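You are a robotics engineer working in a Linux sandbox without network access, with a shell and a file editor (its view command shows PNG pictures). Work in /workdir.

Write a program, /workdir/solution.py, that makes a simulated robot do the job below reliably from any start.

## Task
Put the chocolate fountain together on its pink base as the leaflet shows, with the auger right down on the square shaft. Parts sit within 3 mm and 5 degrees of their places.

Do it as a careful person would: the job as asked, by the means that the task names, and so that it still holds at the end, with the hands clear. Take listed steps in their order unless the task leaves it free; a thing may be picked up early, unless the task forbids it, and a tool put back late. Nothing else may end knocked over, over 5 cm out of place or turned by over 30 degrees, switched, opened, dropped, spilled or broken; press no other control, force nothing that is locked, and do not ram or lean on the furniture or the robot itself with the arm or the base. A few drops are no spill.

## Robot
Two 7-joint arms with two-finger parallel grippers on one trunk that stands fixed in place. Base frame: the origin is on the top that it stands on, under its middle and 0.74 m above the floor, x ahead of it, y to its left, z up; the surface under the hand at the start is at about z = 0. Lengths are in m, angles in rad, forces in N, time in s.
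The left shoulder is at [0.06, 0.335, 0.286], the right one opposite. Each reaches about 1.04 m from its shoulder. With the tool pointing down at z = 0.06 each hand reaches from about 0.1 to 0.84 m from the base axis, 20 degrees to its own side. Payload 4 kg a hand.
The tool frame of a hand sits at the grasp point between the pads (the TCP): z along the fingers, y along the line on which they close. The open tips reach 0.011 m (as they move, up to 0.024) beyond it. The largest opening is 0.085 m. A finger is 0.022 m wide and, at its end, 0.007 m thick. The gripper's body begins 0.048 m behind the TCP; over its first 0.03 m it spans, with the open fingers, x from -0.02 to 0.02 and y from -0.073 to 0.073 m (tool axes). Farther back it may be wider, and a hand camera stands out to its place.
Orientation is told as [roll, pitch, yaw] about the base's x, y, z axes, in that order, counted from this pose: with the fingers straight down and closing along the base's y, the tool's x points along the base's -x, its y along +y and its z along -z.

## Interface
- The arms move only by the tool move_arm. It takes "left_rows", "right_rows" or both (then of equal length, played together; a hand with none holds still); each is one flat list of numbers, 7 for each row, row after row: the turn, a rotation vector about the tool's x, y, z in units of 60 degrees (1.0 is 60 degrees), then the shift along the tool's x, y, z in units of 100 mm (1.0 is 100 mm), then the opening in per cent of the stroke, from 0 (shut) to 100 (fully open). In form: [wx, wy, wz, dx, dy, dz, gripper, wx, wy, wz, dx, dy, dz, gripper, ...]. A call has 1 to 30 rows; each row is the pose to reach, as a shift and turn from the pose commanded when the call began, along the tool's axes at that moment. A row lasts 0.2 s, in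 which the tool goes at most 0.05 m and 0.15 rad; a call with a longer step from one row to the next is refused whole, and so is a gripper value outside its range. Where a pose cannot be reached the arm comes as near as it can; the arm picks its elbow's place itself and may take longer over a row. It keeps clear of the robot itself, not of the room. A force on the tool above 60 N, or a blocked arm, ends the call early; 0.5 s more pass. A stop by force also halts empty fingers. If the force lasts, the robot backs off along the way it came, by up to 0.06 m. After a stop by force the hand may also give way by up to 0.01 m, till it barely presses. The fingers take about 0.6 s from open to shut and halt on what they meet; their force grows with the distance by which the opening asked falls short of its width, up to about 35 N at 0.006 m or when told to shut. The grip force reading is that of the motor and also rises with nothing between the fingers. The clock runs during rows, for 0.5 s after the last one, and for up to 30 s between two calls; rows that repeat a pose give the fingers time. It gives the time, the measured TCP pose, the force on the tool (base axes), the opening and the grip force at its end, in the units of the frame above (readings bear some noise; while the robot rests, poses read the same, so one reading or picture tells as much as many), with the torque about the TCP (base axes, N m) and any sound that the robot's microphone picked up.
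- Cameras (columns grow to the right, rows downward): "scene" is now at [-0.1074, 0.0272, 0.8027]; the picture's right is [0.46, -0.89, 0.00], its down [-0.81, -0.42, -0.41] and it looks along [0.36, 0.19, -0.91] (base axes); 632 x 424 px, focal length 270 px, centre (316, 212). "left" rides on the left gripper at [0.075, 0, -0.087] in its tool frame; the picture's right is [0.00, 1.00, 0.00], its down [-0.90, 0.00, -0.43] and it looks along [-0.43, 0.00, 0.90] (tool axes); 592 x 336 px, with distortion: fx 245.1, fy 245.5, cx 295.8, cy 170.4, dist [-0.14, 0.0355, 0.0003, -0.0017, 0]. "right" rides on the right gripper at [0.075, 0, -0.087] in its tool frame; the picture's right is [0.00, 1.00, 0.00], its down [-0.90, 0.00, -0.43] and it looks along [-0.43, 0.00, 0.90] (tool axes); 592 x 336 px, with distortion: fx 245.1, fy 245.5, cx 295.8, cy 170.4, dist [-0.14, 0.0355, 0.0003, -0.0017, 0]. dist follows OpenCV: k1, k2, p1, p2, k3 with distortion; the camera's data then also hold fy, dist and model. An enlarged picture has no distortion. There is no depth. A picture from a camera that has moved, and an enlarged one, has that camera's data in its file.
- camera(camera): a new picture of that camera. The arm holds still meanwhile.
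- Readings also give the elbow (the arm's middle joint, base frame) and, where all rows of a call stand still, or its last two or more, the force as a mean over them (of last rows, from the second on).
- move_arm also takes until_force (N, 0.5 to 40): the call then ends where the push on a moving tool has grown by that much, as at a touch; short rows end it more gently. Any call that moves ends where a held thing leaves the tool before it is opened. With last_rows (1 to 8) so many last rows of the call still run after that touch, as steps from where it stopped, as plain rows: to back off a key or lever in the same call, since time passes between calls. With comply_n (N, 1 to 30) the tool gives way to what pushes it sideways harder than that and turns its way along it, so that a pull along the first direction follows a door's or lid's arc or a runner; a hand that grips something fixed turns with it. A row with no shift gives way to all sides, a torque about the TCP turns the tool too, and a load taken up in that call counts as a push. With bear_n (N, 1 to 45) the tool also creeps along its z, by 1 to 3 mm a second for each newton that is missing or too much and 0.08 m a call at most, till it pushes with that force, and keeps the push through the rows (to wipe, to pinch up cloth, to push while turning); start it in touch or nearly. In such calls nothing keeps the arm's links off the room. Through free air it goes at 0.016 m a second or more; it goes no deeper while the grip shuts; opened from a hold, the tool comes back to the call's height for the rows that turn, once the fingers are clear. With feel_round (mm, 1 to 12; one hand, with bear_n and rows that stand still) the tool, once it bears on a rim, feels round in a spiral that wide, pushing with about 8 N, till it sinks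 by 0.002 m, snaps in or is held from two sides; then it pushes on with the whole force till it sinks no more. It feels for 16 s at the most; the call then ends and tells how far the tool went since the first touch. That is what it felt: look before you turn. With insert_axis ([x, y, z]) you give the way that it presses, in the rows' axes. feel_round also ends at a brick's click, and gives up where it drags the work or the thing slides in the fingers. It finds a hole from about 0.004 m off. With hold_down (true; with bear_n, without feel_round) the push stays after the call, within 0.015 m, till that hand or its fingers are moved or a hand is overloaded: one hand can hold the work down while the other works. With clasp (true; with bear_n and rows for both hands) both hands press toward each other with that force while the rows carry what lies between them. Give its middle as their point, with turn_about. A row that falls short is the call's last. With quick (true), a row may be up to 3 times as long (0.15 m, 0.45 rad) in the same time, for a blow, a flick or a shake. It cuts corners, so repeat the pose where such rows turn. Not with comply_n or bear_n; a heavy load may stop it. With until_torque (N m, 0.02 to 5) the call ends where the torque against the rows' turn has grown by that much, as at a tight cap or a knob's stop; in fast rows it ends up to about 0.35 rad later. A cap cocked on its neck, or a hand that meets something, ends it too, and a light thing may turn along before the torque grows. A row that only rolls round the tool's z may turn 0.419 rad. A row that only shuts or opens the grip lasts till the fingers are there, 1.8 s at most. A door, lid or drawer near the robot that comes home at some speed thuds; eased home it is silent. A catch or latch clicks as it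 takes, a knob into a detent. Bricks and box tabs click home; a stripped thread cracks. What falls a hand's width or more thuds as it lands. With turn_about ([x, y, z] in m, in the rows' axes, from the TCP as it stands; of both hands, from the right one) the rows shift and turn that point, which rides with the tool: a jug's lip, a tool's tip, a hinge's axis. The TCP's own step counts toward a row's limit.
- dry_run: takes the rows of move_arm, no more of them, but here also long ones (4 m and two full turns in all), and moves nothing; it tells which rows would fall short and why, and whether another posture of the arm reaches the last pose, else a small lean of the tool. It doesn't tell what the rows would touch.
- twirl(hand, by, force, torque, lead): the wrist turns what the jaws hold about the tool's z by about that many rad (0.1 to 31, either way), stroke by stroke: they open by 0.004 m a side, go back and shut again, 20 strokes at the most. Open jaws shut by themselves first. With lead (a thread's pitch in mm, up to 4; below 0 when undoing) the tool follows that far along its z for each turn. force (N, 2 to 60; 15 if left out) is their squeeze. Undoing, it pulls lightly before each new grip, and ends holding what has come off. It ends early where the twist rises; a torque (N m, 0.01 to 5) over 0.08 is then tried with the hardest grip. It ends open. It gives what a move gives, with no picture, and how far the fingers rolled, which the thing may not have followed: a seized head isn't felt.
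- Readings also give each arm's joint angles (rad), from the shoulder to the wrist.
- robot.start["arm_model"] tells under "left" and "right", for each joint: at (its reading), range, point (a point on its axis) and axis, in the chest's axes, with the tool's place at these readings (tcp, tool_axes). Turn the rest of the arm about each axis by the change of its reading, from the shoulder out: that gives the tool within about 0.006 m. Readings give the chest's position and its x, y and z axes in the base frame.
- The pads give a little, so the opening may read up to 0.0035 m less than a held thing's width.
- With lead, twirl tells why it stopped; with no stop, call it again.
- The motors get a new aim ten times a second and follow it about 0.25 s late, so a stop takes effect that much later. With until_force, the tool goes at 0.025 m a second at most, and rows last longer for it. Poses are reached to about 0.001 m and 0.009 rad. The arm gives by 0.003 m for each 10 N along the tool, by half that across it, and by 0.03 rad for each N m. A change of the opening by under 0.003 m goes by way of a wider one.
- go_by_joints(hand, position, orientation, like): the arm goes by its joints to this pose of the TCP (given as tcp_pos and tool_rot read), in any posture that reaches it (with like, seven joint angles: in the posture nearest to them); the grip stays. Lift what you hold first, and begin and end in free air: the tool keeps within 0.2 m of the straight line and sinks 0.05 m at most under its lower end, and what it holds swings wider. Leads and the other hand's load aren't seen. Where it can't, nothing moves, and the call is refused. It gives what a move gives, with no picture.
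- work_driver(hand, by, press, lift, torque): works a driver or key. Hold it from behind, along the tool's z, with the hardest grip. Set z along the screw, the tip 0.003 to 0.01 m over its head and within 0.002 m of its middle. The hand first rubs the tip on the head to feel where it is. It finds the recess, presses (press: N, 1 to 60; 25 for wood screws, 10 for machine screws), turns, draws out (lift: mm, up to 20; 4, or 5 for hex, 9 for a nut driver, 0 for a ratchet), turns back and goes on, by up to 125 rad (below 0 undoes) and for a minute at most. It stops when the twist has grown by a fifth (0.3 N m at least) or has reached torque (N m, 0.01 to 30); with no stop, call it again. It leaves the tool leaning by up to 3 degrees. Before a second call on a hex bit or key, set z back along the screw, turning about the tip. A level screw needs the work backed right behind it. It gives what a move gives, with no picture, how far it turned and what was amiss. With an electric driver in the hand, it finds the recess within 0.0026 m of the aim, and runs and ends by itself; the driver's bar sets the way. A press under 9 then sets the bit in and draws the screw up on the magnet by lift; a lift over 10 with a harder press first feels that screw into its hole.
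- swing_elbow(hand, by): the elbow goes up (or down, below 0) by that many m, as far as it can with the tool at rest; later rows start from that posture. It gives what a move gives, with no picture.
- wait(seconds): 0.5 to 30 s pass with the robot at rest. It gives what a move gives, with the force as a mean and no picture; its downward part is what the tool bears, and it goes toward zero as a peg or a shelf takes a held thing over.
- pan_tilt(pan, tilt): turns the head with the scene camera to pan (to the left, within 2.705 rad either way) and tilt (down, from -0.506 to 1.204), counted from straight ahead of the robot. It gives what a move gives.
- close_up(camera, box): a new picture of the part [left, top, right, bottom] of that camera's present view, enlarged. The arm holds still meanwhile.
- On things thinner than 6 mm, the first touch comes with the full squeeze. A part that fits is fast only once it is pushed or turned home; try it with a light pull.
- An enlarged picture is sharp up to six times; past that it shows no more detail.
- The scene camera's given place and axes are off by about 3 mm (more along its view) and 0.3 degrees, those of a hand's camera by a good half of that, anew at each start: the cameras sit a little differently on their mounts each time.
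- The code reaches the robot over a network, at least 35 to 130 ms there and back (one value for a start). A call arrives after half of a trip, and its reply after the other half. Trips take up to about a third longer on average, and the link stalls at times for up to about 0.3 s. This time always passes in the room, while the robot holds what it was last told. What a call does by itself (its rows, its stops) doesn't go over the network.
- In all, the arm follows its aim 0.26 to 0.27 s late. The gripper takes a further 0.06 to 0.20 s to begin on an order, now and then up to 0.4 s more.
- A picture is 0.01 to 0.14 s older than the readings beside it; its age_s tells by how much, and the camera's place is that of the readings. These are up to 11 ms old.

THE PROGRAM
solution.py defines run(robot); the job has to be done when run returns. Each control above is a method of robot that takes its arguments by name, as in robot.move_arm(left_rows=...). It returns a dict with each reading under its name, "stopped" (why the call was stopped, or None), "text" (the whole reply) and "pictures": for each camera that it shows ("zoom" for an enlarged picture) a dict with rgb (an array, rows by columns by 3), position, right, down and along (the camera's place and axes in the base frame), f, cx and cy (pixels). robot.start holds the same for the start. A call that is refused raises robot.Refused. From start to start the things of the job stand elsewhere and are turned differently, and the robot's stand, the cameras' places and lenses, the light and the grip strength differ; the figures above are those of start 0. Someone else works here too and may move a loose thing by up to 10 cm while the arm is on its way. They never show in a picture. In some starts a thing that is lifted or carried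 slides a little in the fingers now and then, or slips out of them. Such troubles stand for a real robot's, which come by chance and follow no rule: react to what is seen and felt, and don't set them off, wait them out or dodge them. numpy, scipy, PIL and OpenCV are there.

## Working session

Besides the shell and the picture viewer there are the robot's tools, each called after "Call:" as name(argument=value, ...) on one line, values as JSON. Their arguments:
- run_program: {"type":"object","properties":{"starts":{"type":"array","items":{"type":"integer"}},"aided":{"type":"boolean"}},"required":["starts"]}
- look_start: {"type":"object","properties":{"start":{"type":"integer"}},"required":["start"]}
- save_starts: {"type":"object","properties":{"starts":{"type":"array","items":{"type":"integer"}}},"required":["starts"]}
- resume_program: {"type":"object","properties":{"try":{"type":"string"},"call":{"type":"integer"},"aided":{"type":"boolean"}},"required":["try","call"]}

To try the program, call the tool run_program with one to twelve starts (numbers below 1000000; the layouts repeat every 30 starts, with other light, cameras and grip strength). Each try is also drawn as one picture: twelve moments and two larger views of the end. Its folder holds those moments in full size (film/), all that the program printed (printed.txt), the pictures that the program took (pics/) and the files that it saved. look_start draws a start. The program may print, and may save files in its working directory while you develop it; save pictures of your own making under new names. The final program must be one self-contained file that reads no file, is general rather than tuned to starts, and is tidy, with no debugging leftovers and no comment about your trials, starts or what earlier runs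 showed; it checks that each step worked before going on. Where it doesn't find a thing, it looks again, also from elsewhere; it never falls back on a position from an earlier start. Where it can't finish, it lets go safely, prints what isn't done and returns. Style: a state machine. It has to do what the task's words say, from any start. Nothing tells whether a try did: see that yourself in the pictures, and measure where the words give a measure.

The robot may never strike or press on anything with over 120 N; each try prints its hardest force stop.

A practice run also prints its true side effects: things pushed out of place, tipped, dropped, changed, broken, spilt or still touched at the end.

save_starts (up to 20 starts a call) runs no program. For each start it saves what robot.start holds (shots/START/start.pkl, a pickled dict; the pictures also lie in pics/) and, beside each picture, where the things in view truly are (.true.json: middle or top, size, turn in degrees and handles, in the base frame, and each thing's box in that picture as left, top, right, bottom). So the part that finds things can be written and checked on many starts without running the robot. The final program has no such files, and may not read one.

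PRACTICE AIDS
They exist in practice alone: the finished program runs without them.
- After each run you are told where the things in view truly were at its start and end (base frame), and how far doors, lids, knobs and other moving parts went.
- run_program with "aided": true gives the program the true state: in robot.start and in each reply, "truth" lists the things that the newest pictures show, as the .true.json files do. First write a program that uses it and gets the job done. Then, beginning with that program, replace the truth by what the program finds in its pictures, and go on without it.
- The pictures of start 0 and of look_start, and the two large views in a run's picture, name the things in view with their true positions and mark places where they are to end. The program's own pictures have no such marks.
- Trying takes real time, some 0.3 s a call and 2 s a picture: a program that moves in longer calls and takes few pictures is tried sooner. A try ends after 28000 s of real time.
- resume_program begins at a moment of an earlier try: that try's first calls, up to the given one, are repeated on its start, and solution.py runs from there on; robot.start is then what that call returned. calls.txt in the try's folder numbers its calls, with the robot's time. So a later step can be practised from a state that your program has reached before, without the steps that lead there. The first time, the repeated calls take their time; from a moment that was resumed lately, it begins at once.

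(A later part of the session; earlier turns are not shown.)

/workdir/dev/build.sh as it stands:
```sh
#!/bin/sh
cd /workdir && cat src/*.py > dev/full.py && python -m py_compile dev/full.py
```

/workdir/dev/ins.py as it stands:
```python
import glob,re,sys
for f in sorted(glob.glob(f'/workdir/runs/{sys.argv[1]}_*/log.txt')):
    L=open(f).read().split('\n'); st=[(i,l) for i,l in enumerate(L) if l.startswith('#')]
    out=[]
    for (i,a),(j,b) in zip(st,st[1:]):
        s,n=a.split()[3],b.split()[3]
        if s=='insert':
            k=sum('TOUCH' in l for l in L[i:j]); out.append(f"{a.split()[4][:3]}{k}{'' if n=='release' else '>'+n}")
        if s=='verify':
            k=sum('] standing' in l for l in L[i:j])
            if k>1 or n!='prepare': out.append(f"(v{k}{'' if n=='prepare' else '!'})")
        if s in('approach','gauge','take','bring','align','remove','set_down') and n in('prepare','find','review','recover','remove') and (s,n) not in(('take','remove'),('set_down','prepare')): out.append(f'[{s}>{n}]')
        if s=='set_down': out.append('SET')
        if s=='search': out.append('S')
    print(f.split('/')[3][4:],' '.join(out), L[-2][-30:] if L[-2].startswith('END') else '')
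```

Call:
run_program(starts=[162,169,180,181,182,183,184,185,186,187,188,189], aided=true)

```text
start 162: the program ran to its end; ended at 1288 s after 634 calls; force stops 0; side effects: none; picture: runs/041_start162/film.png
truly, at the start (base frame, m): fountain base middle [0.243, -0.105, 0.042], turned -94.0 degrees; fountain basin middle [0.274, 0.108, 0.018], turned 94.0 degrees; fountain auger middle [0.153, 0.25, 0.083], turned -118.0 degrees; fountain tower middle [0.403, 0.251, 0.078], turned -70.0 degrees; large fountain tier middle [0.29, -0.269, 0.018], turned -94.0 degrees; middle fountain tier middle [0.163, -0.432, 0.016], turned -105.0 degrees; small fountain tier middle [0.459, -0.377, 0.015], turned -7.0 degrees; fountain crown middle [0.194, 0.358, 0.014], turned -105.0 degrees; auger stabiliser middle [0.407, -0.048, 0.017], turned 11.0 degrees; leaflet middle [0.582, -0.085, 0.133], turned -80.0 degrees; leaflet middle [0.921, -0.1, 0.133], turned 90.0 degrees
truly, at the end (base frame, m): fountain base middle [0.243, -0.105, 0.042], turned -94.0 degrees; fountain basin middle [0.243, -0.105, 0.074], turned 44.0 degrees; fountain auger middle [0.243, -0.105, 0.152], turned -4.0 degrees; fountain tower middle [0.244, -0.106, 0.138], turned 6.0 degrees; large fountain tier middle [0.245, -0.106, 0.118], turned -109.0 degrees; middle fountain tier middle [0.244, -0.106, 0.154], turned 20.0 degrees; small fountain tier middle [0.244, -0.106, 0.187], turned -68.0 degrees; fountain crown middle [0.244, -0.105, 0.219], turned -85.0 degrees; auger stabiliser middle [0.245, -0.105, 0.235], turned -41.0 degrees
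The fountain is together.
done 8 real 3 inj 1

start 169: the program ran to its end; ended at 1431 s after 779 calls; force stops 0; side effects: none; picture: runs/041_start169/film.png
truly, at the start (base frame, m): fountain base middle [0.3, 0.01, 0.042], turned -96.0 degrees; fountain basin middle [0.3, 0.193, 0.018], turned -95.0 degrees; fountain auger middle [0.263, 0.467, 0.083], turned -88.0 degrees; large fountain tier middle [0.215, -0.147, 0.018], turned -93.0 degrees; middle fountain tier middle [0.38, -0.212, 0.016], turned 99.0 degrees; small fountain tier middle [0.22, -0.279, 0.015], turned -48.0 degrees; fountain crown middle [0.158, 0.247, 0.014], turned -2.0 degrees; auger stabiliser middle [0.416, -0.322, 0.017], turned 113.0 degrees; leaflet middle [0.559, 0.075, 0.133], turned -89.0 degrees
truly, at the end (base frame, m): fountain base middle [0.3, 0.01, 0.042], turned -96.0 degrees; fountain basin middle [0.3, 0.01, 0.074], turned -105.0 degrees; fountain auger middle [0.3, 0.01, 0.152], turned 174.0 degrees; fountain tower middle [0.299, 0.01, 0.138], turned -173.0 degrees; large fountain tier middle [0.299, 0.01, 0.118], turned -118.0 degrees; middle fountain tier middle [0.299, 0.009, 0.154], turned 121.0 degrees; small fountain tier middle [0.299, 0.009, 0.187], turned 17.0 degrees; fountain crown middle [0.299, 0.01, 0.219], turned -6.0 degrees; auger stabiliser middle [0.3, 0.01, 0.235], turned -27.0 degrees
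The fountain is together.
done 8 real 2 inj 4

start 180: the program ran to its end; ended at 1192 s after 535 calls; force stops 0; side effects: none; picture: runs/041_start180/film.png
truly, at the start (base frame, m): fountain base middle [0.147, 0.201, 0.042], turned -1.0 degrees; fountain basin middle [0.224, 0.433, 0.018], turned 81.0 degrees; fountain auger middle [0.376, 0.555, 0.083], turned -59.0 degrees; fountain tower middle [0.306, 0.249, 0.078], turned -26.0 degrees; large fountain tier middle [0.26, 0.042, 0.018], turned -97.0 degrees; middle fountain tier middle [0.295, -0.145, 0.016], turned -124.0 degrees; small fountain tier middle [0.114, -0.229, 0.015], turned -2.0 degrees; fountain crown middle [0.175, 0.661, 0.014], turned -137.0 degrees; auger stabiliser middle [0.351, 0.171, 0.017], turned 17.0 degrees; leaflet middle [0.599, 0.272, 0.133], turned -89.0 degrees
truly, at the end (base frame, m): fountain base middle [0.147, 0.201, 0.042], turned -1.0 degrees; fountain basin middle [0.147, 0.201, 0.074], turned 86.0 degrees; fountain auger middle [0.147, 0.201, 0.152], turned -91.0 degrees; fountain tower middle [0.146, 0.202, 0.138], turned -121.0 degrees; large fountain tier middle [0.145, 0.203, 0.118], turned -92.0 degrees; middle fountain tier middle [0.146, 0.202, 0.154], turned -83.0 degrees; small fountain tier middle [0.146, 0.203, 0.187], turned -71.0 degrees; fountain crown middle [0.146, 0.202, 0.219], turned 69.0 degrees; auger stabiliser middle [0.147, 0.201, 0.235], turned 83.0 degrees
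The fountain is together.
done 8 real 2 inj 3

start 181: the program ran to its end; ended at 863 s after 399 calls; force stops 0; side effects: none; picture: runs/041_start181/film.png
truly, at the start (base frame, m): fountain base middle [0.303, 0.123, 0.042], turned -82.0 degrees; fountain basin middle [0.265, 0.33, 0.018], turned -92.0 degrees; fountain auger middle [0.343, 0.543, 0.083], turned -92.0 degrees; fountain tower middle [0.406, 0.506, 0.078], turned -5.0 degrees; large fountain tier middle [0.131, 0.053, 0.018], turned -12.0 degrees; middle fountain tier middle [0.093, -0.158, 0.016], turned 64.0 degrees; small fountain tier middle [0.314, -0.387, 0.015], turned 143.0 degrees; fountain crown middle [0.47, 0.363, 0.014], turned -2.0 degrees; auger stabiliser middle [0.249, -0.225, 0.017], turned 1.0 degrees; leaflet middle [0.578, 0.083, 0.133], turned -102.0 degrees
truly, at the end (base frame, m): fountain base middle [0.303, 0.123, 0.042], turned -82.0 degrees; fountain basin middle [0.303, 0.123, 0.074], turned -99.0 degrees; fountain auger middle [0.303, 0.123, 0.152], turned -82.0 degrees; fountain tower middle [0.303, 0.121, 0.138], turned -9.0 degrees; large fountain tier middle [0.303, 0.121, 0.118], turned -33.0 degrees; middle fountain tier middle [0.304, 0.122, 0.154], turned 21.0 degrees; small fountain tier middle [0.303, 0.122, 0.187], turned -17.0 degrees; fountain crown middle [0.303, 0.122, 0.219], turned -76.0 degrees; auger stabiliser middle [0.304, 0.123, 0.235], turned 73.0 degrees
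The fountain is together.
done 8 real 0 inj 2

start 182: the program ran to its end; ended at 1212 s after 616 calls; force stops 0; side effects: none; picture: runs/041_start182/film.png
truly, at the start (base frame, m): fountain base middle [0.243, 0.269, 0.042], turned -59.0 degrees; fountain basin middle [0.236, 0.507, 0.018], turned -179.0 degrees; fountain auger middle [0.148, 0.625, 0.083], turned -71.0 degrees; fountain tower middle [0.444, 0.518, 0.078], turned -142.0 degrees; large fountain tier middle [0.205, 0.077, 0.018], turned -90.0 degrees; middle fountain tier middle [0.359, -0.001, 0.016], turned 89.0 degrees; small fountain tier middle [0.171, -0.297, 0.015], turned 103.0 degrees; fountain crown middle [0.273, 0.687, 0.014], turned -61.0 degrees; auger stabiliser middle [0.413, -0.232, 0.017], turned 115.0 degrees; leaflet middle [0.585, 0.209, 0.133], turned -85.0 degrees
truly, at the end (base frame, m): fountain base middle [0.243, 0.269, 0.042], turned -59.0 degrees; fountain basin middle [0.243, 0.269, 0.074], turned -135.0 degrees; fountain auger middle [0.243, 0.269, 0.152], turned -59.0 degrees; fountain tower middle [0.243, 0.268, 0.138], turned -176.0 degrees; large fountain tier middle [0.244, 0.268, 0.118], turned -43.0 degrees; middle fountain tier middle [0.242, 0.268, 0.154], turned 72.0 degrees; small fountain tier middle [0.242, 0.268, 0.187], turned 93.0 degrees; fountain crown middle [0.243, 0.269, 0.219], turned -58.0 degrees; auger stabiliser middle [0.243, 0.268, 0.235], turned 157.0 degrees
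The fountain is together.
done 8 real 0 inj 2

start 183: the program ran to its end; ended at 860 s after 387 calls; force stops 0; side effects: none; picture: runs/041_start183/film.png
truly, at the start (base frame, m): fountain base middle [0.15, 0.152, 0.042], turned 176.0 degrees; fountain basin middle [0.346, 0.211, 0.018], turned 12.0 degrees; fountain auger middle [0.19, 0.547, 0.083], turned -57.0 degrees; fountain tower middle [0.379, 0.379, 0.078], turned -118.0 degrees; large fountain tier middle [0.359, 0.023, 0.018], turned -171.0 degrees; middle fountain tier middle [0.485, -0.19, 0.016], turned 3.0 degrees; small fountain tier middle [0.223, -0.376, 0.015], turned -39.0 degrees; fountain crown middle [0.369, 0.538, 0.014], turned -6.0 degrees; auger stabiliser middle [0.353, -0.103, 0.017], turned 174.0 degrees; leaflet middle [0.574, 0.119, 0.133], turned -86.0 degrees
truly, at the end (base frame, m): fountain base middle [0.149, 0.152, 0.042], turned 176.0 degrees; fountain basin middle [0.149, 0.152, 0.074], turned 19.0 degrees; fountain auger middle [0.149, 0.152, 0.152], turned -93.0 degrees; fountain tower middle [0.148, 0.153, 0.138], turned 173.0 degrees; large fountain tier middle [0.149, 0.153, 0.118], turned -153.0 degrees; middle fountain tier middle [0.148, 0.153, 0.154], turned 40.0 degrees; small fountain tier middle [0.149, 0.153, 0.187], turned -85.0 degrees; fountain crown middle [0.149, 0.153, 0.219], turned -141.0 degrees; auger stabiliser middle [0.15, 0.152, 0.235], turned -162.0 degrees
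The fountain is together.
done 8 real 0 inj 2

start 184: the program ran to its end; ended at 756 s after 346 calls; force stops 0; side effects: none; picture: runs/041_start184/film.png
truly, at the start (base frame, m): fountain base middle [0.224, 0.008, 0.042], turned 36.0 degrees; fountain basin middle [0.285, 0.2, 0.018], turned -90.0 degrees; fountain auger middle [0.275, 0.43, 0.083], turned -55.0 degrees; fountain tower middle [0.255, 0.505, 0.078], turned -21.0 degrees; large fountain tier middle [0.249, -0.174, 0.018], turned -78.0 degrees; middle fountain tier middle [0.383, -0.259, 0.016], turned -92.0 degrees; small fountain tier middle [0.205, -0.46, 0.015], turned 84.0 degrees; fountain crown middle [0.283, 0.354, 0.014], turned 80.0 degrees; auger stabiliser middle [0.228, -0.357, 0.017], turned 97.0 degrees; leaflet middle [0.543, 0.119, 0.133], turned -106.0 degrees; leaflet middle [0.921, 0.0, 0.133], turned 90.0 degrees
truly, at the end (base frame, m): fountain base middle [0.224, 0.008, 0.042], turned 36.0 degrees; fountain basin middle [0.224, 0.008, 0.074], turned -89.0 degrees; fountain auger middle [0.224, 0.008, 0.152], turned 36.0 degrees; fountain tower middle [0.224, 0.009, 0.138], turned -95.0 degrees; large fountain tier middle [0.224, 0.01, 0.118], turned -110.0 degrees; middle fountain tier middle [0.224, 0.008, 0.154], turned -59.0 degrees; small fountain tier middle [0.224, 0.009, 0.187], turned -128.0 degrees; fountain crown middle [0.224, 0.009, 0.219], turned 92.0 degrees; auger stabiliser middle [0.223, 0.009, 0.235], turned 128.0 degrees
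The fountain is together.
done 8 real 1 inj 0

start 185: the program ran to its end; ended at 834 s after 387 calls; force stops 0; side effects: none; picture: runs/041_start185/film.png
truly, at the start (base frame, m): fountain base middle [0.175, -0.168, 0.042], turned 46.0 degrees; fountain basin middle [0.27, 0.104, 0.018], turned 165.0 degrees; fountain auger middle [0.29, 0.288, 0.083], turned -93.0 degrees; fountain tower middle [0.142, 0.404, 0.078], turned -85.0 degrees; large fountain tier middle [0.461, -0.475, 0.018], turned -67.0 degrees; middle fountain tier middle [0.215, -0.352, 0.016], turned -169.0 degrees; small fountain tier middle [0.297, -0.53, 0.015], turned -127.0 degrees; fountain crown middle [0.426, 0.353, 0.014], turned 46.0 degrees; auger stabiliser middle [0.37, -0.352, 0.017], turned 166.0 degrees; leaflet middle [0.581, -0.139, 0.133], turned -98.0 degrees
truly, at the end (base frame, m): fountain base middle [0.175, -0.168, 0.042], turned 46.0 degrees; fountain basin middle [0.174, -0.169, 0.074], turned 151.0 degrees; fountain auger middle [0.174, -0.168, 0.152], turned -134.0 degrees; fountain tower middle [0.175, -0.168, 0.138], turned -93.0 degrees; large fountain tier middle [0.175, -0.169, 0.118], turned 49.0 degrees; middle fountain tier middle [0.174, -0.167, 0.154], turned 177.0 degrees; small fountain tier middle [0.175, -0.169, 0.187], turned 159.0 degrees; fountain crown middle [0.175, -0.169, 0.219], turned -15.0 degrees; auger stabiliser middle [0.174, -0.168, 0.235], turned 125.0 degrees
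The fountain is together.
done 8 real 1 inj 0

start 186: the program ran to its end; ended at 978 s after 474 calls; force stops 0; side effects: none; picture: runs/041_start186/film.png
truly, at the start (base frame, m): fountain base middle [0.276, 0.144, 0.042], turned -156.0 degrees; fountain basin middle [0.36, 0.377, 0.018], turned -172.0 degrees; fountain auger middle [0.224, 0.454, 0.083], turned -72.0 degrees; fountain tower middle [0.396, 0.545, 0.078], turned 94.0 degrees; large fountain tier middle [0.274, -0.045, 0.018], turned -104.0 degrees; middle fountain tier middle [0.081, -0.166, 0.016], turned -148.0 degrees; small fountain tier middle [0.348, -0.217, 0.015], turned 97.0 degrees; auger stabiliser middle [0.246, -0.326, 0.017], turned 107.0 degrees; leaflet middle [0.567, 0.009, 0.133], turned -99.0 degrees
truly, at the end (base frame, m): fountain base middle [0.276, 0.144, 0.042], turned -157.0 degrees; fountain basin middle [0.277, 0.145, 0.074], turned -100.0 degrees; fountain auger middle [0.276, 0.145, 0.152], turned -66.0 degrees; fountain tower middle [0.276, 0.145, 0.138], turned -58.0 degrees; large fountain tier middle [0.277, 0.146, 0.118], turned -101.0 degrees; middle fountain tier middle [0.277, 0.145, 0.154], turned 120.0 degrees; small fountain tier middle [0.277, 0.145, 0.187], turned 71.0 degrees; fountain crown middle [0.277, 0.144, 0.219], turned 102.0 degrees; auger stabiliser middle [0.276, 0.145, 0.235], turned 126.0 degrees
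The fountain is together.
done 8 real 1 inj 2

start 187: the program ran to its end; ended at 1174 s after 585 calls; force stops 0; side effects: none; picture: runs/041_start187/film.png
truly, at the start (base frame, m): fountain base middle [0.267, 0.04, 0.042], turned -71.0 degrees; fountain basin middle [0.22, 0.24, 0.018], turned 90.0 degrees; fountain auger middle [0.353, 0.459, 0.083], turned -119.0 degrees; fountain tower middle [0.202, 0.405, 0.078], turned 122.0 degrees; large fountain tier middle [0.213, -0.183, 0.018], turned 134.0 degrees; middle fountain tier middle [0.433, -0.224, 0.016], turned -98.0 degrees; small fountain tier middle [0.235, -0.462, 0.015], turned -73.0 degrees; fountain crown middle [0.417, 0.04, 0.014], turned -147.0 degrees; auger stabiliser middle [0.354, -0.1, 0.017], turned 153.0 degrees; leaflet middle [0.577, 0.068, 0.133], turned -91.0 degrees
truly, at the end (base frame, m): fountain base middle [0.267, 0.04, 0.042], turned -71.0 degrees; fountain basin middle [0.267, 0.04, 0.074], turned 70.0 degrees; fountain auger middle [0.267, 0.04, 0.152], turned -161.0 degrees; fountain tower middle [0.267, 0.04, 0.138], turned 109.0 degrees; large fountain tier middle [0.268, 0.04, 0.118], turned 118.0 degrees; middle fountain tier middle [0.268, 0.04, 0.154], turned 62.0 degrees; small fountain tier middle [0.268, 0.04, 0.187], turned -167.0 degrees; fountain crown middle [0.267, 0.04, 0.219], turned -113.0 degrees; auger stabiliser middle [0.267, 0.04, 0.235], turned 173.0 degrees
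The fountain is together.
done 8 real 0 inj 5

start 188: the program ran to its end; ended at 1537 s after 716 calls; force stops 0; side effects: none; picture: runs/041_start188/film.png
truly, at the start (base frame, m): fountain base middle [0.263, 0.202, 0.042], turned -90.0 degrees; fountain basin middle [0.321, 0.433, 0.018], turned -175.0 degrees; fountain tower middle [0.126, 0.628, 0.078], turned 126.0 degrees; large fountain tier middle [0.057, 0.174, 0.018], turned -110.0 degrees; middle fountain tier middle [0.199, -0.105, 0.016], turned -79.0 degrees; small fountain tier middle [0.453, -0.141, 0.015], turned -128.0 degrees; fountain crown middle [0.403, 0.253, 0.014], turned -5.0 degrees; auger stabiliser middle [0.278, 0.005, 0.017], turned -156.0 degrees; leaflet middle [0.567, 0.246, 0.133], turned -92.0 degrees
truly, at the end (base frame, m): fountain base middle [0.263, 0.202, 0.042], turned -90.0 degrees; fountain basin middle [0.263, 0.203, 0.074], turned 175.0 degrees; fountain auger middle [0.263, 0.203, 0.152], turned -90.0 degrees; fountain tower middle [0.264, 0.202, 0.138], turned 40.0 degrees; large fountain tier middle [0.263, 0.202, 0.118], turned -1.0 degrees; middle fountain tier middle [0.264, 0.203, 0.154], turned -113.0 degrees; small fountain tier middle [0.263, 0.203, 0.187], turned -59.0 degrees; fountain crown middle [0.263, 0.202, 0.219], turned -97.0 degrees; auger stabiliser middle [0.263, 0.202, 0.235], turned -134.0 degrees
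The fountain is together.
done 8 real 5 inj 3

start 189: the program ran to its end; ended at 1492 s after 699 calls; force stops 0; side effects: none; picture: runs/041_start189/film.png
truly, at the start (base frame, m): fountain base middle [0.178, -0.139, 0.042], turned 120.0 degrees; fountain basin middle [0.181, 0.15, 0.018], turned 54.0 degrees; fountain auger middle [0.307, 0.395, 0.083], turned -73.0 degrees; fountain tower middle [0.217, 0.341, 0.078], turned 45.0 degrees; large fountain tier middle [0.361, -0.152, 0.018], turned -83.0 degrees; middle fountain tier middle [0.444, -0.31, 0.016], turned 70.0 degrees; small fountain tier middle [0.316, -0.464, 0.015], turned -56.0 degrees; fountain crown middle [0.4, 0.274, 0.014], turned -81.0 degrees; auger stabiliser middle [0.358, 0.051, 0.017], turned -59.0 degrees; leaflet middle [0.571, -0.002, 0.133], turned -89.0 degrees
truly, at the end (base frame, m): fountain base middle [0.178, -0.139, 0.042], turned 120.0 degrees; fountain basin middle [0.178, -0.139, 0.074], turned 108.0 degrees; fountain auger middle [0.178, -0.139, 0.152], turned -60.0 degrees; fountain tower middle [0.178, -0.139, 0.138], turned 8.0 degrees; large fountain tier middle [0.178, -0.14, 0.118], turned -108.0 degrees; middle fountain tier middle [0.177, -0.139, 0.154], turned -19.0 degrees; small fountain tier middle [0.179, -0.139, 0.187], turned -93.0 degrees; fountain crown middle [0.179, -0.139, 0.219], turned 58.0 degrees; auger stabiliser middle [0.178, -0.139, 0.235], turned -45.0 degrees
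The fountain is together.
done 8 real 0 inj 2
```

```bash
cd /workdir; cp -r src dev/src_v10; python dev/ins.py 041; cat dev/off.py | head -30; grep "standing \(left\|right\) \(tower\|large tier\|base\|basin\)\|cal " runs/041_start180/log.txt | grep -v NONE | cut -c1-140 | tail -32
```

```text
start162 S [bring>recover] bas0>remove SET [bring>recover] bas1 aug2>ease [take>recover] tow1 (v1!) tow1 (v1!) tow1 lar5 mid2 [approach>find] sma1 [bring>recover] cro1 sta0>remove SET sta1 (v1!) sta1 lls 248 pics cpu 196.982224352
start169 S bas1 [take>recover] SET aug2>ease [bring>recover] tow1 lar1 [take>recover] mid1 [bring>recover] sma1 [take>recover] cro1 [take>recover] sta1 (v1!) sta1 (v1!) sta1 (v1!) sta1 77 pics cpu 281.76021625000004
start180 S bas1 aug2>ease [take>recover] [remove>recover] SET tow1 lar1 [take>recover] mid2 [take>recover] sma1 cro1 sta1 lls 194 pics cpu 215.819084739
start181 bas1 aug2>ease tow1 (v1!) tow1 lar1 mid1 [take>recover] SET sma1 cro1 [take>recover] sta1 lls 144 pics cpu 127.654105365
start182 S bas1 aug2>ease tow1 lar2 mid2 [take>find] sma1 [take>recover] [set_down>review] SET cro1 [take>recover] [take>find] [take>find] [set_down>review] SET sta1 lls 264 pics cpu 259.332455635
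start183 S [take>recover] bas2 aug2>ease tow1 lar1 mid1 sma1 cro1 [take>recover] sta1 lls 142 pics cpu 116.376607922
start184 bas1 aug2>ease [approach>prepare] tow1 [bring>recover] lar1 mid1 sma1 cro1 sta1 (v1!) sta1 116 pics cpu 95.45580066699999
start185 S [approach>find] bas1 aug2>ease tow1 (v1!) tow1 lar1 [bring>recover] mid1 sma1 cro1 sta1 alls 128 pics cpu 109.23242886
start186 S [bring>recover] bas1 [take>recover] SET aug2>ease tow1 lar1 mid1 sma1 [take>recover] cro1 sta1 (v1!) sta1 80 pics cpu 160.89505620100002
start187 [take>recover] bas1 aug2>ease [take>recover] tow1 lar1 [take>recover] [set_down>review] SET mid1 [take>recover] sma1 [take>recover] cro1 sta1 (v1!) sta1 20 pics cpu 180.08688597600002
start188 S [take>recover] bas1 [take>recover] aug2>ease [take>recover] [remove>recover] [remove>recover] [set_down>review] SET SET [align>remove] [set_down>review] SET tow1 (v1!) tow1 lar1 [bring>recover] mid1 [bring>recover] [bring>recover] sma1 cro1 sta1 (v1!) sta1 92 pics cpu 381.94115308799996
start189 bas1 aug2>ease [take>recover] SET tow1 (v1!) tow1 lar2 mid1 sma1 [approach>find] [take>recover] [set_down>review] SET [set_down>review] SET cro1 sta1 (v1!) sta1 (v1!) sta1 lls 285 pics cpu 306.321598805
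import glob,re,sys,numpy as np
for f in sorted(sum([glob.glob(f'/workdir/runs/{a}*/log.txt') for a in sys.argv[1:]],[])):
    L=open(f).read().split('\n'); cal={}; out=[]; state=''; bt=None; load=None
    for l in L:
        if l.startswith('#'): state=l.split()[3]; 
        m=re.search(r'cal (\w+) \d \[.*?\] \[(.*?)\]',l)
        if m: cal[m[1]]=np.array(m[2].split(),float)[:2]
        m=re.search(r'#\d+ move_arm (\w+) .* o[\d.]+ \[(.*?)\]',l)
        if m and state=='insert': load=(m[1],np.array(m[2].split(),float)[:2])
        m=re.search(r'\] standing (left|right) (\w+)( tier)? m([\d.]+).*?\[(.*?)\].*T\[(.*?)\]',l)
        if m:
            t=np.array(m[6].split(','),float)[:2]; p=np.array(m[5].split(),float)[:2]
            if m[2]=='base': bt=t
            elif state in('verify','gauge') and m[1] in cal:
                d=p-cal[m[1]]; e=t-bt
                if state=='verify' and load: q=load[1]-cal[load[0]]; out.append(f"\n  put {m[2][:5]:5} {q[0]:4.1f} {q[1]:4.1f} |"); load=None
                out.append(f"{state[0]}:{m[1][0]}:{m[2][:3]} {d[0]:4.1f} {d[1]:4.1f} T{e[0]:2.0f} {e[1]:2.0f};")
    print(f.split('/')[3],{h:(c-bt).round(1).tolist() for h,c in cal.items()},' '.join(out))
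   [37] standing left base m0.67 c1.00 dz-0.4 [148.05 199.47   0.07] y-92 l0.0 T[147, 201, 42] z0 y-1 l0
   [38] standing left base m0.82 c1.00 dz0.0 [147.72 199.62   0.08] y-90 l0.0 T[147, 201, 42] z0 y-1 l0
   [39] standing left base m0.70 c1.00 dz0.2 [147.54 199.83   0.09] y-95 l0.0 T[147, 201, 42] z0 y-1 l0
   [40] standing left base m0.69 c1.00 dz0.2 [147.4  199.93   0.09] y-103 l0.0 T[147, 201, 42] z0 y-1 l0
   cal left 4 [ 0.75  0.07  0.1   0.96 -3.48  1.58] [147.75 199.8    0.  ] y-92 l0.0 misfit 0.24
   [42] standing right base m0.79 c1.00 dz0.1 [148.05 202.48   0.  ] y-93 l0.0 T[147, 201, 42] z0 y-1 l0
   [43] standing right base m0.70 c1.00 dz-0.1 [148.19 197.61  -0.  ] y-7 l0.0 T[147, 201, 42] z0 y-1 l0
   [44] standing right base m0.75 c1.00 dz1.1 [145.16 200.66   0.02] y-90 l0.0 T[147, 201, 42] z0 y-1 l0
   [45] standing right base m0.82 c1.00 dz-0.1 [149.95 200.35  -0.  ] y-92 l0.0 T[147, 201, 42] z0 y-1 l0
   cal right 4 [-1.1   2.06  1.12  2.88 -2.37 -2.69] [147.46 200.08   0.  ] y-93 l0.0 misfit 0.17
   [46] standing right base m0.79 c1.00 dz-0.1 [147.53 200.15  -0.  ] y-92 l0.0 T[147, 201, 42] z0 y-1 l0
   [47] standing right basin m0.89 c0.99 dz1.4 [223.23 432.81   0.04] y-9 l0.0 T[224, 433, 18] z0 y81 l0
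   [48] standing right basin m0.91 c0.94 dz0.6 [223.95 432.22   0.06] y-10 l0.0 T[224, 433, 18] z0 y81 l0
   [51] standing right basin m0.79 c0.96 dz0.6 [147.15 200.32  56.41] y-4 l0.0 T[147, 201, 74] z56 y86 l0
   [52] standing left basin m0.77 c1.00 dz0.5 [147.77 199.99  56.41] y-4 l0.0 T[147, 201, 74] z56 y86 l0
   [59] standing right basin m0.84 c0.84 dz0.9 [147.69 200.32  56.43] y-3 l0.0 T[147, 201, 74] z56 y86 l0
   [60] standing right tower m0.76 c1.00 dz-0.3 [306.65 248.32  -0.09] y-23 l0.0 T[306, 249, 78] z0 y-26 l0
   [61] standing right tower m0.79 c1.00 dz-0.2 [306.29 248.43  -0.09] y58 l0.0 T[306, 249, 78] z0 y-26 l0
   [86] standing right tower m0.57 c1.00 dz-0.3 [350.81 477.35  -0.02] y2 l0.0 T[351, 478, 78] z0 y178 l0
   [88] standing right basin m0.79 c0.73 dz0.7 [147.66 199.91  56.45] y-3 l0.0 T[147, 201, 74] z56 y86 l0
   [89] standing right tower m0.76 c1.00 dz-0.3 [351.18 477.59  -0.02] y91 l0.0 T[351, 478, 78] z0 y178 l0
   [90] standing right tower m0.89 c1.00 dz-0.2 [350.99 477.15  -0.03] y91 l0.0 T[351, 478, 78] z0 y178 l0
   [94] standing right tower m0.62 c1.00 dz-0.2 [147.53 200.28  59.7 ] y172 l0.0 T[147, 201, 138] z60 y-121 l0
   [95] standing right tower m0.64 c1.00 dz-0.2 [147.6  200.33  59.7 ] y-180 l0.0 T[147, 201, 138] z60 y-121 l0
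   [96] standing right large tier m0.76 c1.00 dz1.4 [260.94  40.49  -0.04] y-105 l0.0 T[260, 42, 18] z0 y-97 l0
   [97] standing right large tier m0.67 c1.00 dz0.3 [260.68  40.76  -0.03] y-105 l0.0 T[260, 42, 18] z0 y-97 l0
   [101] standing right large tier m0.89 c0.55 dz-0.0 [146.27 201.97 100.  ] y-103 l0.0 T[146, 203, 118] z100 y-92 l0
   [102] standing right tower m0.64 c0.58 dz0.3 [146.19 201.42  59.71] y-180 l0.0 T[146, 202, 138] z60 y-121 l0
   [109] standing right tower m0.61 c0.59 dz0.7 [146.29 201.87  59.73] y-180 l0.0 T[146, 202, 138] z60 y-121 l0
   [116] standing right tower m0.65 c0.41 dz-0.2 [146.29 201.34  59.72] y-180 l0.0 T[146, 202, 138] z60 y-121 l0
   [123] standing right tower m0.81 c0.52 dz0.7 [146.39 201.59  59.74] y-180 l0.0 T[146, 202, 138] z60 y-121 l0
   [130] standing left tower m0.91 c0.35 dz-0.0 [146.35 201.42  59.74] y-180 l0.0 T[146, 202, 138] z60 y-121 l0
```

```bash
cd /workdir; sh dev/build.sh; cp dev/full.py solution.py; python - <<'E'
import ast,re,collections
s=open('solution.py').read(); t=ast.parse(s)
words=collections.Counter(re.findall(r'\w+',s))
names=[n.name for n in ast.walk(t) if isinstance(n,(ast.FunctionDef,ast.ClassDef))]+[x.id for n in t.body if isinstance(n,ast.Assign) for x in ast.walk(n.targets[0]) if isinstance(x,ast.Name)]
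print('unused:',[n for n in names if words[n]<2 and not n.startswith('__')])
print('long:',[i for i,l in enumerate(s.split('\n'),1) if len(l)>120])
E
grep -n "print(\|open(\|truth\|pickle\|sleep\|import " solution.py; grep -n "#" solution.py | grep -v "# ----" | cut -c1-150
```

```text
unused: []
long: []
8:from collections import Counter
9:from contextlib import suppress
10:from dataclasses import dataclass, replace
11:from functools import lru_cache
13:import cv2
14:import numpy as np
15:from scipy.optimize import least_squares
16:from scipy.sparse.csgraph import shortest_path
17:from scipy.spatial.transform import Rotation
2180:        print("The fountain is together.")
2184:        print(f"Stopped: {reason}. Not put on: {', '.join(part.name for part in PARTS[self.done + 1:]) or 'nothing'}.")
115:CELL = 0.25      # mm, the grain of a part's section map
116:AURA = 130       # mm, how far round a part its distances are tabled
343:# The leans (degrees) in which a part can come to rest on the table.
352:    seat: float          # where it ends
353:    entry: float         # where it begins to slip over what is there already
354:    run: float           # the last stretch above its seat, on which it has nothing to catch on
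355:    play: float          # how far it may be aimed off the middle of what it goes on
356:    width: float         # between the fingers
357:    fingertip: float     # the fingers' lowest point above its foot
358:    tilts: tuple         # the least, the best and the greatest angle (degrees) between fingers and axis
359:    steady: float        # the lean (degrees) from which it still falls back on its foot
360:    waists: tuple        # where it can be pinched when it has fallen over: values for fingertip, width and wall
361:    wall: float = 0      # if the fingers pinch only its wall, how far from its axis their tips are
362:    slack: float = 30    # by how much the fingers open wider on their way to it
484:    match: float = 0.0       # the share of its edges that the picture shows
485:    weakest: float = 0.0     # that share in the direction in which it is least
486:    cover: float = 0.0       # the share of its edges that is in view
762:    # The corners and the faces of the leaflet's stand, and the head camera's pole as rods.
944:HOVER = 0.09         # how far behind a grasp the hand begins to reach for it
945:SAG = 0.017          # how far a part may slide down in the fingers
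946:OVER = 0.03          # how far above the stack a part arrives
947:LANDING = 0.05       # how far above the table a part arrives that is set aside
948:TWIST = 100 * DEG    # the turn within which the auger's socket must meet the square shaft
950:HEFTS = np.array([1, 1, 0.7, 0.8, 0.4, 0.5, 0.2])       # how much each joint's turn counts toward a way's length
953:WAY = 23             # poses on a flight
1163:        tipped[3::4], leans[3::4] = errand.start[:3, :3], 240      # as a last resort it is laid down as it lay
1261:PINK = -0.34         # hues under this are the base's
1650:PATIENCE = 12        # how often a state may be entered for one part
1651:GIVE = 0.0045        # how far the opening may differ from a held part's width
1652:DRIFT = 0.007        # up to what shift of the stack only the hands' cameras are believed
```

Call:
run_program(starts=[20,21,22,23,24,25,26,27,28,29], aided=false)

```text
start 20: the program ran to its end; ended at 681 s after 325 calls; force stops 0; side effects: none; picture: runs/042_start20/film.png
truly, at the start (base frame, m): fountain base middle [0.221, 0.053, 0.042], turned 20.0 degrees; fountain basin middle [0.259, 0.253, 0.018], turned -90.0 degrees; fountain auger middle [0.336, 0.394, 0.083], turned -97.0 degrees; fountain tower middle [0.503, 0.249, 0.078], turned -130.0 degrees; large fountain tier middle [0.145, -0.152, 0.018], turned -147.0 degrees; middle fountain tier middle [0.216, -0.403, 0.016], turned 144.0 degrees; small fountain tier middle [0.413, -0.38, 0.015], turned 71.0 degrees; fountain crown middle [0.216, 0.396, 0.014], turned 51.0 degrees; auger stabiliser middle [0.343, -0.141, 0.017], turned -74.0 degrees; leaflet middle [0.521, -0.062, 0.133], turned -78.0 degrees
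truly, at the end (base frame, m): fountain base middle [0.221, 0.053, 0.042], turned 20.0 degrees; fountain basin middle [0.22, 0.053, 0.074], turned -98.0 degrees; fountain auger middle [0.221, 0.053, 0.152], turned 21.0 degrees; fountain tower middle [0.22, 0.054, 0.138], turned -100.0 degrees; large fountain tier middle [0.22, 0.053, 0.118], turned -173.0 degrees; middle fountain tier middle [0.22, 0.053, 0.154], turned 129.0 degrees; small fountain tier middle [0.22, 0.054, 0.187], turned 28.0 degrees; fountain crown middle [0.22, 0.053, 0.219], turned 20.0 degrees; auger stabiliser middle [0.22, 0.053, 0.235], turned -128.0 degrees
The fountain is together.

start 21: the program ran to its end; ended at 656 s after 253 calls; force stops 0; side effects: gh leaflet was pushed out of place; picture: runs/042_start21/film.png
truly, at the start (base frame, m): fountain base middle [0.296, 0.113, 0.042], turned -35.0 degrees; fountain basin middle [0.337, 0.392, 0.018], turned -173.0 degrees; fountain auger middle [0.546, 0.336, 0.083], turned -155.0 degrees; fountain tower middle [0.646, 0.348, 0.078], turned -87.0 degrees; large fountain tier middle [0.17, -0.013, 0.018], turned -141.0 degrees; middle fountain tier middle [-0.083, -0.108, 0.016], turned -137.0 degrees; small fountain tier middle [0.085, -0.154, 0.015], turned -74.0 degrees; fountain crown middle [0.493, 0.234, 0.014], turned 44.0 degrees; auger stabiliser middle [0.11, 0.129, 0.017], turned 32.0 degrees; leaflet middle [0.536, -0.001, 0.133], turned -136.0 degrees
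truly, at the end (base frame, m): fountain base middle [0.296, 0.113, 0.042], turned -35.0 degrees; fountain basin middle [0.337, 0.392, 0.018], turned -173.0 degrees; fountain auger middle [0.546, 0.336, 0.083], turned -155.0 degrees; fountain tower middle [0.646, 0.348, 0.078], turned -87.0 degrees; large fountain tier middle [0.17, -0.013, 0.018], turned -141.0 degrees; middle fountain tier middle [-0.083, -0.108, 0.016], turned -137.0 degrees; small fountain tier middle [0.085, -0.154, 0.015], turned -74.0 degrees; fountain crown middle [0.493, 0.234, 0.014], turned 44.0 degrees; auger stabiliser middle [0.11, 0.129, 0.017], turned 32.0 degrees
Stopped: not found: middle tier. Not put on: basin, auger, tower, large tier, middle tier, small tier, crown, stabiliser.

start 22: the program ran to its end; ended at 689 s after 333 calls; force stops 0; side effects: none; picture: runs/042_start22/film.png
truly, at the start (base frame, m): fountain base middle [0.23, -0.107, 0.042], turned 89.0 degrees; fountain basin middle [0.17, 0.137, 0.018], turned 83.0 degrees; fountain auger middle [0.238, 0.349, 0.083], turned -87.0 degrees; fountain tower middle [0.374, 0.276, 0.078], turned -112.0 degrees; large fountain tier middle [0.2, -0.293, 0.018], turned -117.0 degrees; middle fountain tier middle [0.44, -0.365, 0.016], turned -29.0 degrees; small fountain tier middle [0.391, -0.519, 0.015], turned -167.0 degrees; fountain crown middle [0.314, 0.125, 0.014], turned -123.0 degrees; leaflet middle [0.565, 0.012, 0.133], turned -95.0 degrees
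truly, at the end (base frame, m): fountain base middle [0.23, -0.107, 0.042], turned 89.0 degrees; fountain basin middle [0.229, -0.106, 0.074], turned 101.0 degrees; fountain auger middle [0.23, -0.107, 0.152], turned -1.0 degrees; fountain tower middle [0.229, -0.106, 0.138], turned -176.0 degrees; large fountain tier middle [0.228, -0.106, 0.118], turned -109.0 degrees; middle fountain tier middle [0.228, -0.106, 0.154], turned 11.0 degrees; small fountain tier middle [0.229, -0.106, 0.187], turned -75.0 degrees; fountain crown middle [0.229, -0.106, 0.219], turned 159.0 degrees; auger stabiliser middle [0.23, -0.107, 0.235], turned 73.0 degrees
The fountain is together.

start 23: the program ran to its end; ended at 776 s after 371 calls; force stops 0; side effects: none; picture: runs/042_start23/film.png
truly, at the start (base frame, m): fountain base middle [0.292, 0.056, 0.042], turned 57.0 degrees; fountain basin middle [0.427, 0.321, 0.018], turned -7.0 degrees; fountain auger middle [0.24, 0.334, 0.083], turned -113.0 degrees; fountain tower middle [0.279, 0.522, 0.078], turned -139.0 degrees; large fountain tier middle [0.104, -0.146, 0.018], turned -31.0 degrees; middle fountain tier middle [0.303, -0.213, 0.016], turned 103.0 degrees; small fountain tier middle [0.314, -0.356, 0.015], turned -89.0 degrees; fountain crown middle [0.199, 0.403, 0.014], turned 23.0 degrees; auger stabiliser middle [0.431, -0.099, 0.017], turned -62.0 degrees; leaflet middle [0.582, -0.11, 0.133], turned -92.0 degrees
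truly, at the end (base frame, m): fountain base middle [0.292, 0.056, 0.042], turned 57.0 degrees; fountain basin middle [0.292, 0.057, 0.074], turned 63.0 degrees; fountain auger middle [0.292, 0.056, 0.152], turned -33.0 degrees; fountain tower middle [0.293, 0.057, 0.138], turned -85.0 degrees; large fountain tier middle [0.293, 0.057, 0.118], turned -72.0 degrees; middle fountain tier middle [0.293, 0.056, 0.154], turned 111.0 degrees; small fountain tier middle [0.293, 0.056, 0.187], turned -61.0 degrees; fountain crown middle [0.293, 0.056, 0.219], turned -16.0 degrees; auger stabiliser middle [0.292, 0.057, 0.235], turned -76.0 degrees
The fountain is together.

start 24: the program ran to its end; ended at 737 s after 357 calls; force stops 0; side effects: none; picture: runs/042_start24/film.png
truly, at the start (base frame, m): fountain base middle [0.221, 0.199, 0.042], turned -97.0 degrees; fountain basin middle [0.335, 0.434, 0.018], turned 10.0 degrees; fountain tower middle [0.135, 0.594, 0.078], turned 171.0 degrees; large fountain tier middle [0.33, 0.029, 0.018], turned 95.0 degrees; middle fountain tier middle [0.161, -0.142, 0.016], turned 30.0 degrees; small fountain tier middle [0.328, -0.157, 0.015], turned -91.0 degrees; fountain crown middle [0.405, 0.592, 0.014], turned 86.0 degrees; auger stabiliser middle [0.362, 0.204, 0.017], turned -94.0 degrees; leaflet middle [0.594, 0.23, 0.133], turned -89.0 degrees
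truly, at the end (base frame, m): fountain base middle [0.221, 0.199, 0.042], turned -97.0 degrees; fountain basin middle [0.22, 0.2, 0.074], turned 64.0 degrees; fountain auger middle [0.221, 0.199, 0.152], turned 173.0 degrees; fountain tower middle [0.221, 0.199, 0.138], turned 82.0 degrees; large fountain tier middle [0.221, 0.199, 0.118], turned 68.0 degrees; middle fountain tier middle [0.22, 0.199, 0.154], turned -26.0 degrees; small fountain tier middle [0.221, 0.2, 0.187], turned -128.0 degrees; fountain crown middle [0.22, 0.2, 0.219], turned 42.0 degrees; auger stabiliser middle [0.22, 0.2, 0.235], turned -89.0 degrees
The fountain is together.

start 25: the program ran to its end; ended at 978 s after 445 calls; force stops 0; side effects: none; picture: runs/042_start25/film.png
truly, at the start (base frame, m): fountain base middle [0.224, -0.096, 0.042], turned -87.0 degrees; fountain basin middle [0.304, 0.12, 0.018], turned -96.0 degrees; fountain auger middle [0.311, 0.362, 0.083], turned -82.0 degrees; fountain tower middle [0.204, 0.312, 0.078], turned -18.0 degrees; large fountain tier middle [0.254, -0.279, 0.018], turned -51.0 degrees; middle fountain tier middle [0.44, -0.413, 0.016], turned 170.0 degrees; small fountain tier middle [0.34, -0.562, 0.015], turned 75.0 degrees; fountain crown middle [0.48, 0.164, 0.014], turned -170.0 degrees; auger stabiliser middle [0.322, -0.462, 0.017], turned -65.0 degrees; leaflet middle [0.553, -0.13, 0.133], turned -89.0 degrees
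truly, at the end (base frame, m): fountain base middle [0.224, -0.096, 0.042], turned -87.0 degrees; fountain basin middle [0.224, -0.097, 0.074], turned -107.0 degrees; fountain auger middle [0.224, -0.096, 0.152], turned -87.0 degrees; fountain tower middle [0.224, -0.096, 0.138], turned -98.0 degrees; large fountain tier middle [0.223, -0.096, 0.118], turned -29.0 degrees; middle fountain tier middle [0.224, -0.096, 0.154], turned -143.0 degrees; small fountain tier middle [0.224, -0.097, 0.187], turned 107.0 degrees; fountain crown middle [0.224, -0.096, 0.219], turned -142.0 degrees; auger stabiliser middle [0.224, -0.096, 0.235], turned -42.0 degrees
The fountain is together.

start 26: the program ran to its end; ended at 1003 s after 470 calls; force stops 0; side effects: none; picture: runs/042_start26/film.png
truly, at the start (base frame, m): fountain base middle [0.242, -0.098, 0.042], turned -88.0 degrees; fountain basin middle [0.171, 0.088, 0.018], turned 171.0 degrees; fountain auger middle [0.392, 0.197, 0.083], turned -97.0 degrees; fountain tower middle [0.219, 0.247, 0.078], turned -19.0 degrees; large fountain tier middle [0.071, -0.158, 0.018], turned 9.0 degrees; middle fountain tier middle [0.331, -0.381, 0.016], turned -113.0 degrees; small fountain tier middle [0.301, -0.6, 0.015], turned 75.0 degrees; fountain crown middle [0.539, 0.237, 0.014], turned 145.0 degrees; auger stabiliser middle [0.144, -0.324, 0.017], turned 11.0 degrees; leaflet middle [0.566, -0.171, 0.133], turned -80.0 degrees
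truly, at the end (base frame, m): fountain base middle [0.242, -0.098, 0.042], turned -88.0 degrees; fountain basin middle [0.243, -0.099, 0.074], turned -148.0 degrees; fountain auger middle [0.243, -0.098, 0.152], turned -88.0 degrees; fountain tower middle [0.242, -0.098, 0.138], turned -70.0 degrees; large fountain tier middle [0.241, -0.099, 0.118], turned 104.0 degrees; middle fountain tier middle [0.242, -0.098, 0.154], turned -144.0 degrees; small fountain tier middle [0.242, -0.098, 0.187], turned 124.0 degrees; fountain crown middle [0.242, -0.098, 0.219], turned -163.0 degrees; auger stabiliser middle [0.242, -0.098, 0.235], turned -6.0 degrees
The fountain is together.

start 27: the program ran to its end; ended at 746 s after 354 calls; force stops 0; side effects: none; picture: runs/042_start27/film.png
truly, at the start (base frame, m): fountain base middle [0.147, 0.084, 0.042], turned -106.0 degrees; fountain basin middle [0.359, 0.159, 0.018], turned 171.0 degrees; fountain auger middle [0.318, 0.431, 0.083], turned -127.0 degrees; large fountain tier middle [0.213, -0.104, 0.018], turned 4.0 degrees; middle fountain tier middle [0.431, -0.309, 0.016], turned 72.0 degrees; small fountain tier middle [0.263, -0.414, 0.015], turned 11.0 degrees; fountain crown middle [0.393, 0.533, 0.014], turned 74.0 degrees; auger stabiliser middle [0.385, -0.152, 0.017], turned 126.0 degrees; leaflet middle [0.58, 0.124, 0.133], turned -92.0 degrees
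truly, at the end (base frame, m): fountain base middle [0.147, 0.084, 0.042], turned -106.0 degrees; fountain basin middle [0.147, 0.084, 0.074], turned -146.0 degrees; fountain auger middle [0.148, 0.084, 0.152], turned -16.0 degrees; fountain tower middle [0.148, 0.085, 0.138], turned 70.0 degrees; large fountain tier middle [0.147, 0.085, 0.118], turned -12.0 degrees; middle fountain tier middle [0.148, 0.084, 0.154], turned -14.0 degrees; small fountain tier middle [0.147, 0.085, 0.187], turned -88.0 degrees; fountain crown middle [0.148, 0.085, 0.219], turned 26.0 degrees; auger stabiliser middle [0.147, 0.084, 0.235], turned 79.0 degrees
The fountain is together.

start 28: the program ran to its end; ended at 812 s after 352 calls; force stops 0; side effects: none; picture: runs/042_start28/film.png
truly, at the start (base frame, m): fountain base middle [0.225, -0.206, 0.042], turned -179.0 degrees; fountain basin middle [0.181, 0.003, 0.018], turned -115.0 degrees; fountain auger middle [0.289, 0.341, 0.083], turned -120.0 degrees; fountain tower middle [0.072, 0.233, 0.078], turned 121.0 degrees; large fountain tier middle [0.235, -0.38, 0.018], turned 172.0 degrees; middle fountain tier middle [0.475, -0.494, 0.016], turned 112.0 degrees; small fountain tier middle [0.215, -0.545, 0.015], turned -88.0 degrees; fountain crown middle [0.242, 0.242, 0.014], turned 152.0 degrees; auger stabiliser middle [0.4, -0.146, 0.017], turned 173.0 degrees; leaflet middle [0.583, -0.146, 0.133], turned -89.0 degrees
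truly, at the end (base frame, m): fountain base middle [0.225, -0.206, 0.042], turned -179.0 degrees; fountain basin middle [0.224, -0.205, 0.074], turned -81.0 degrees; fountain auger middle [0.225, -0.205, 0.152], turned -88.0 degrees; fountain tower middle [0.224, -0.205, 0.138], turned -117.0 degrees; large fountain tier middle [0.224, -0.205, 0.118], turned 171.0 degrees; middle fountain tier middle [0.224, -0.206, 0.154], turned 42.0 degrees; small fountain tier middle [0.225, -0.206, 0.187], turned 31.0 degrees; fountain crown middle [0.225, -0.205, 0.219], turned 137.0 degrees; auger stabiliser middle [0.224, -0.206, 0.235], turned 125.0 degrees
The fountain is together.

start 29: the program ran to its end; ended at 775 s after 359 calls; force stops 0; side effects: none; picture: runs/042_start29/film.png
truly, at the start (base frame, m): fountain base middle [0.279, 0.093, 0.042], turned 169.0 degrees; fountain basin middle [0.311, 0.281, 0.018], turned -92.0 degrees; fountain auger middle [0.251, 0.451, 0.083], turned -93.0 degrees; large fountain tier middle [0.377, -0.086, 0.018], turned -68.0 degrees; middle fountain tier middle [0.161, -0.219, 0.016], turned -118.0 degrees; small fountain tier middle [0.195, -0.405, 0.015], turned 137.0 degrees; fountain crown middle [0.435, 0.479, 0.014], turned -44.0 degrees; auger stabiliser middle [0.132, 0.028, 0.017], turned 164.0 degrees; leaflet middle [0.581, 0.156, 0.133], turned -94.0 degrees
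truly, at the end (base frame, m): fountain base middle [0.279, 0.093, 0.042], turned 169.0 degrees; fountain basin middle [0.279, 0.093, 0.074], turned -105.0 degrees; fountain auger middle [0.279, 0.093, 0.152], turned -102.0 degrees; fountain tower middle [0.279, 0.092, 0.138], turned 3.0 degrees; large fountain tier middle [0.278, 0.092, 0.118], turned -59.0 degrees; middle fountain tier middle [0.278, 0.092, 0.154], turned -178.0 degrees; small fountain tier middle [0.279, 0.093, 0.187], turned 138.0 degrees; fountain crown middle [0.279, 0.093, 0.219], turned -104.0 degrees; auger stabiliser middle [0.279, 0.093, 0.235], turned -118.0 degrees
The fountain is together.
```

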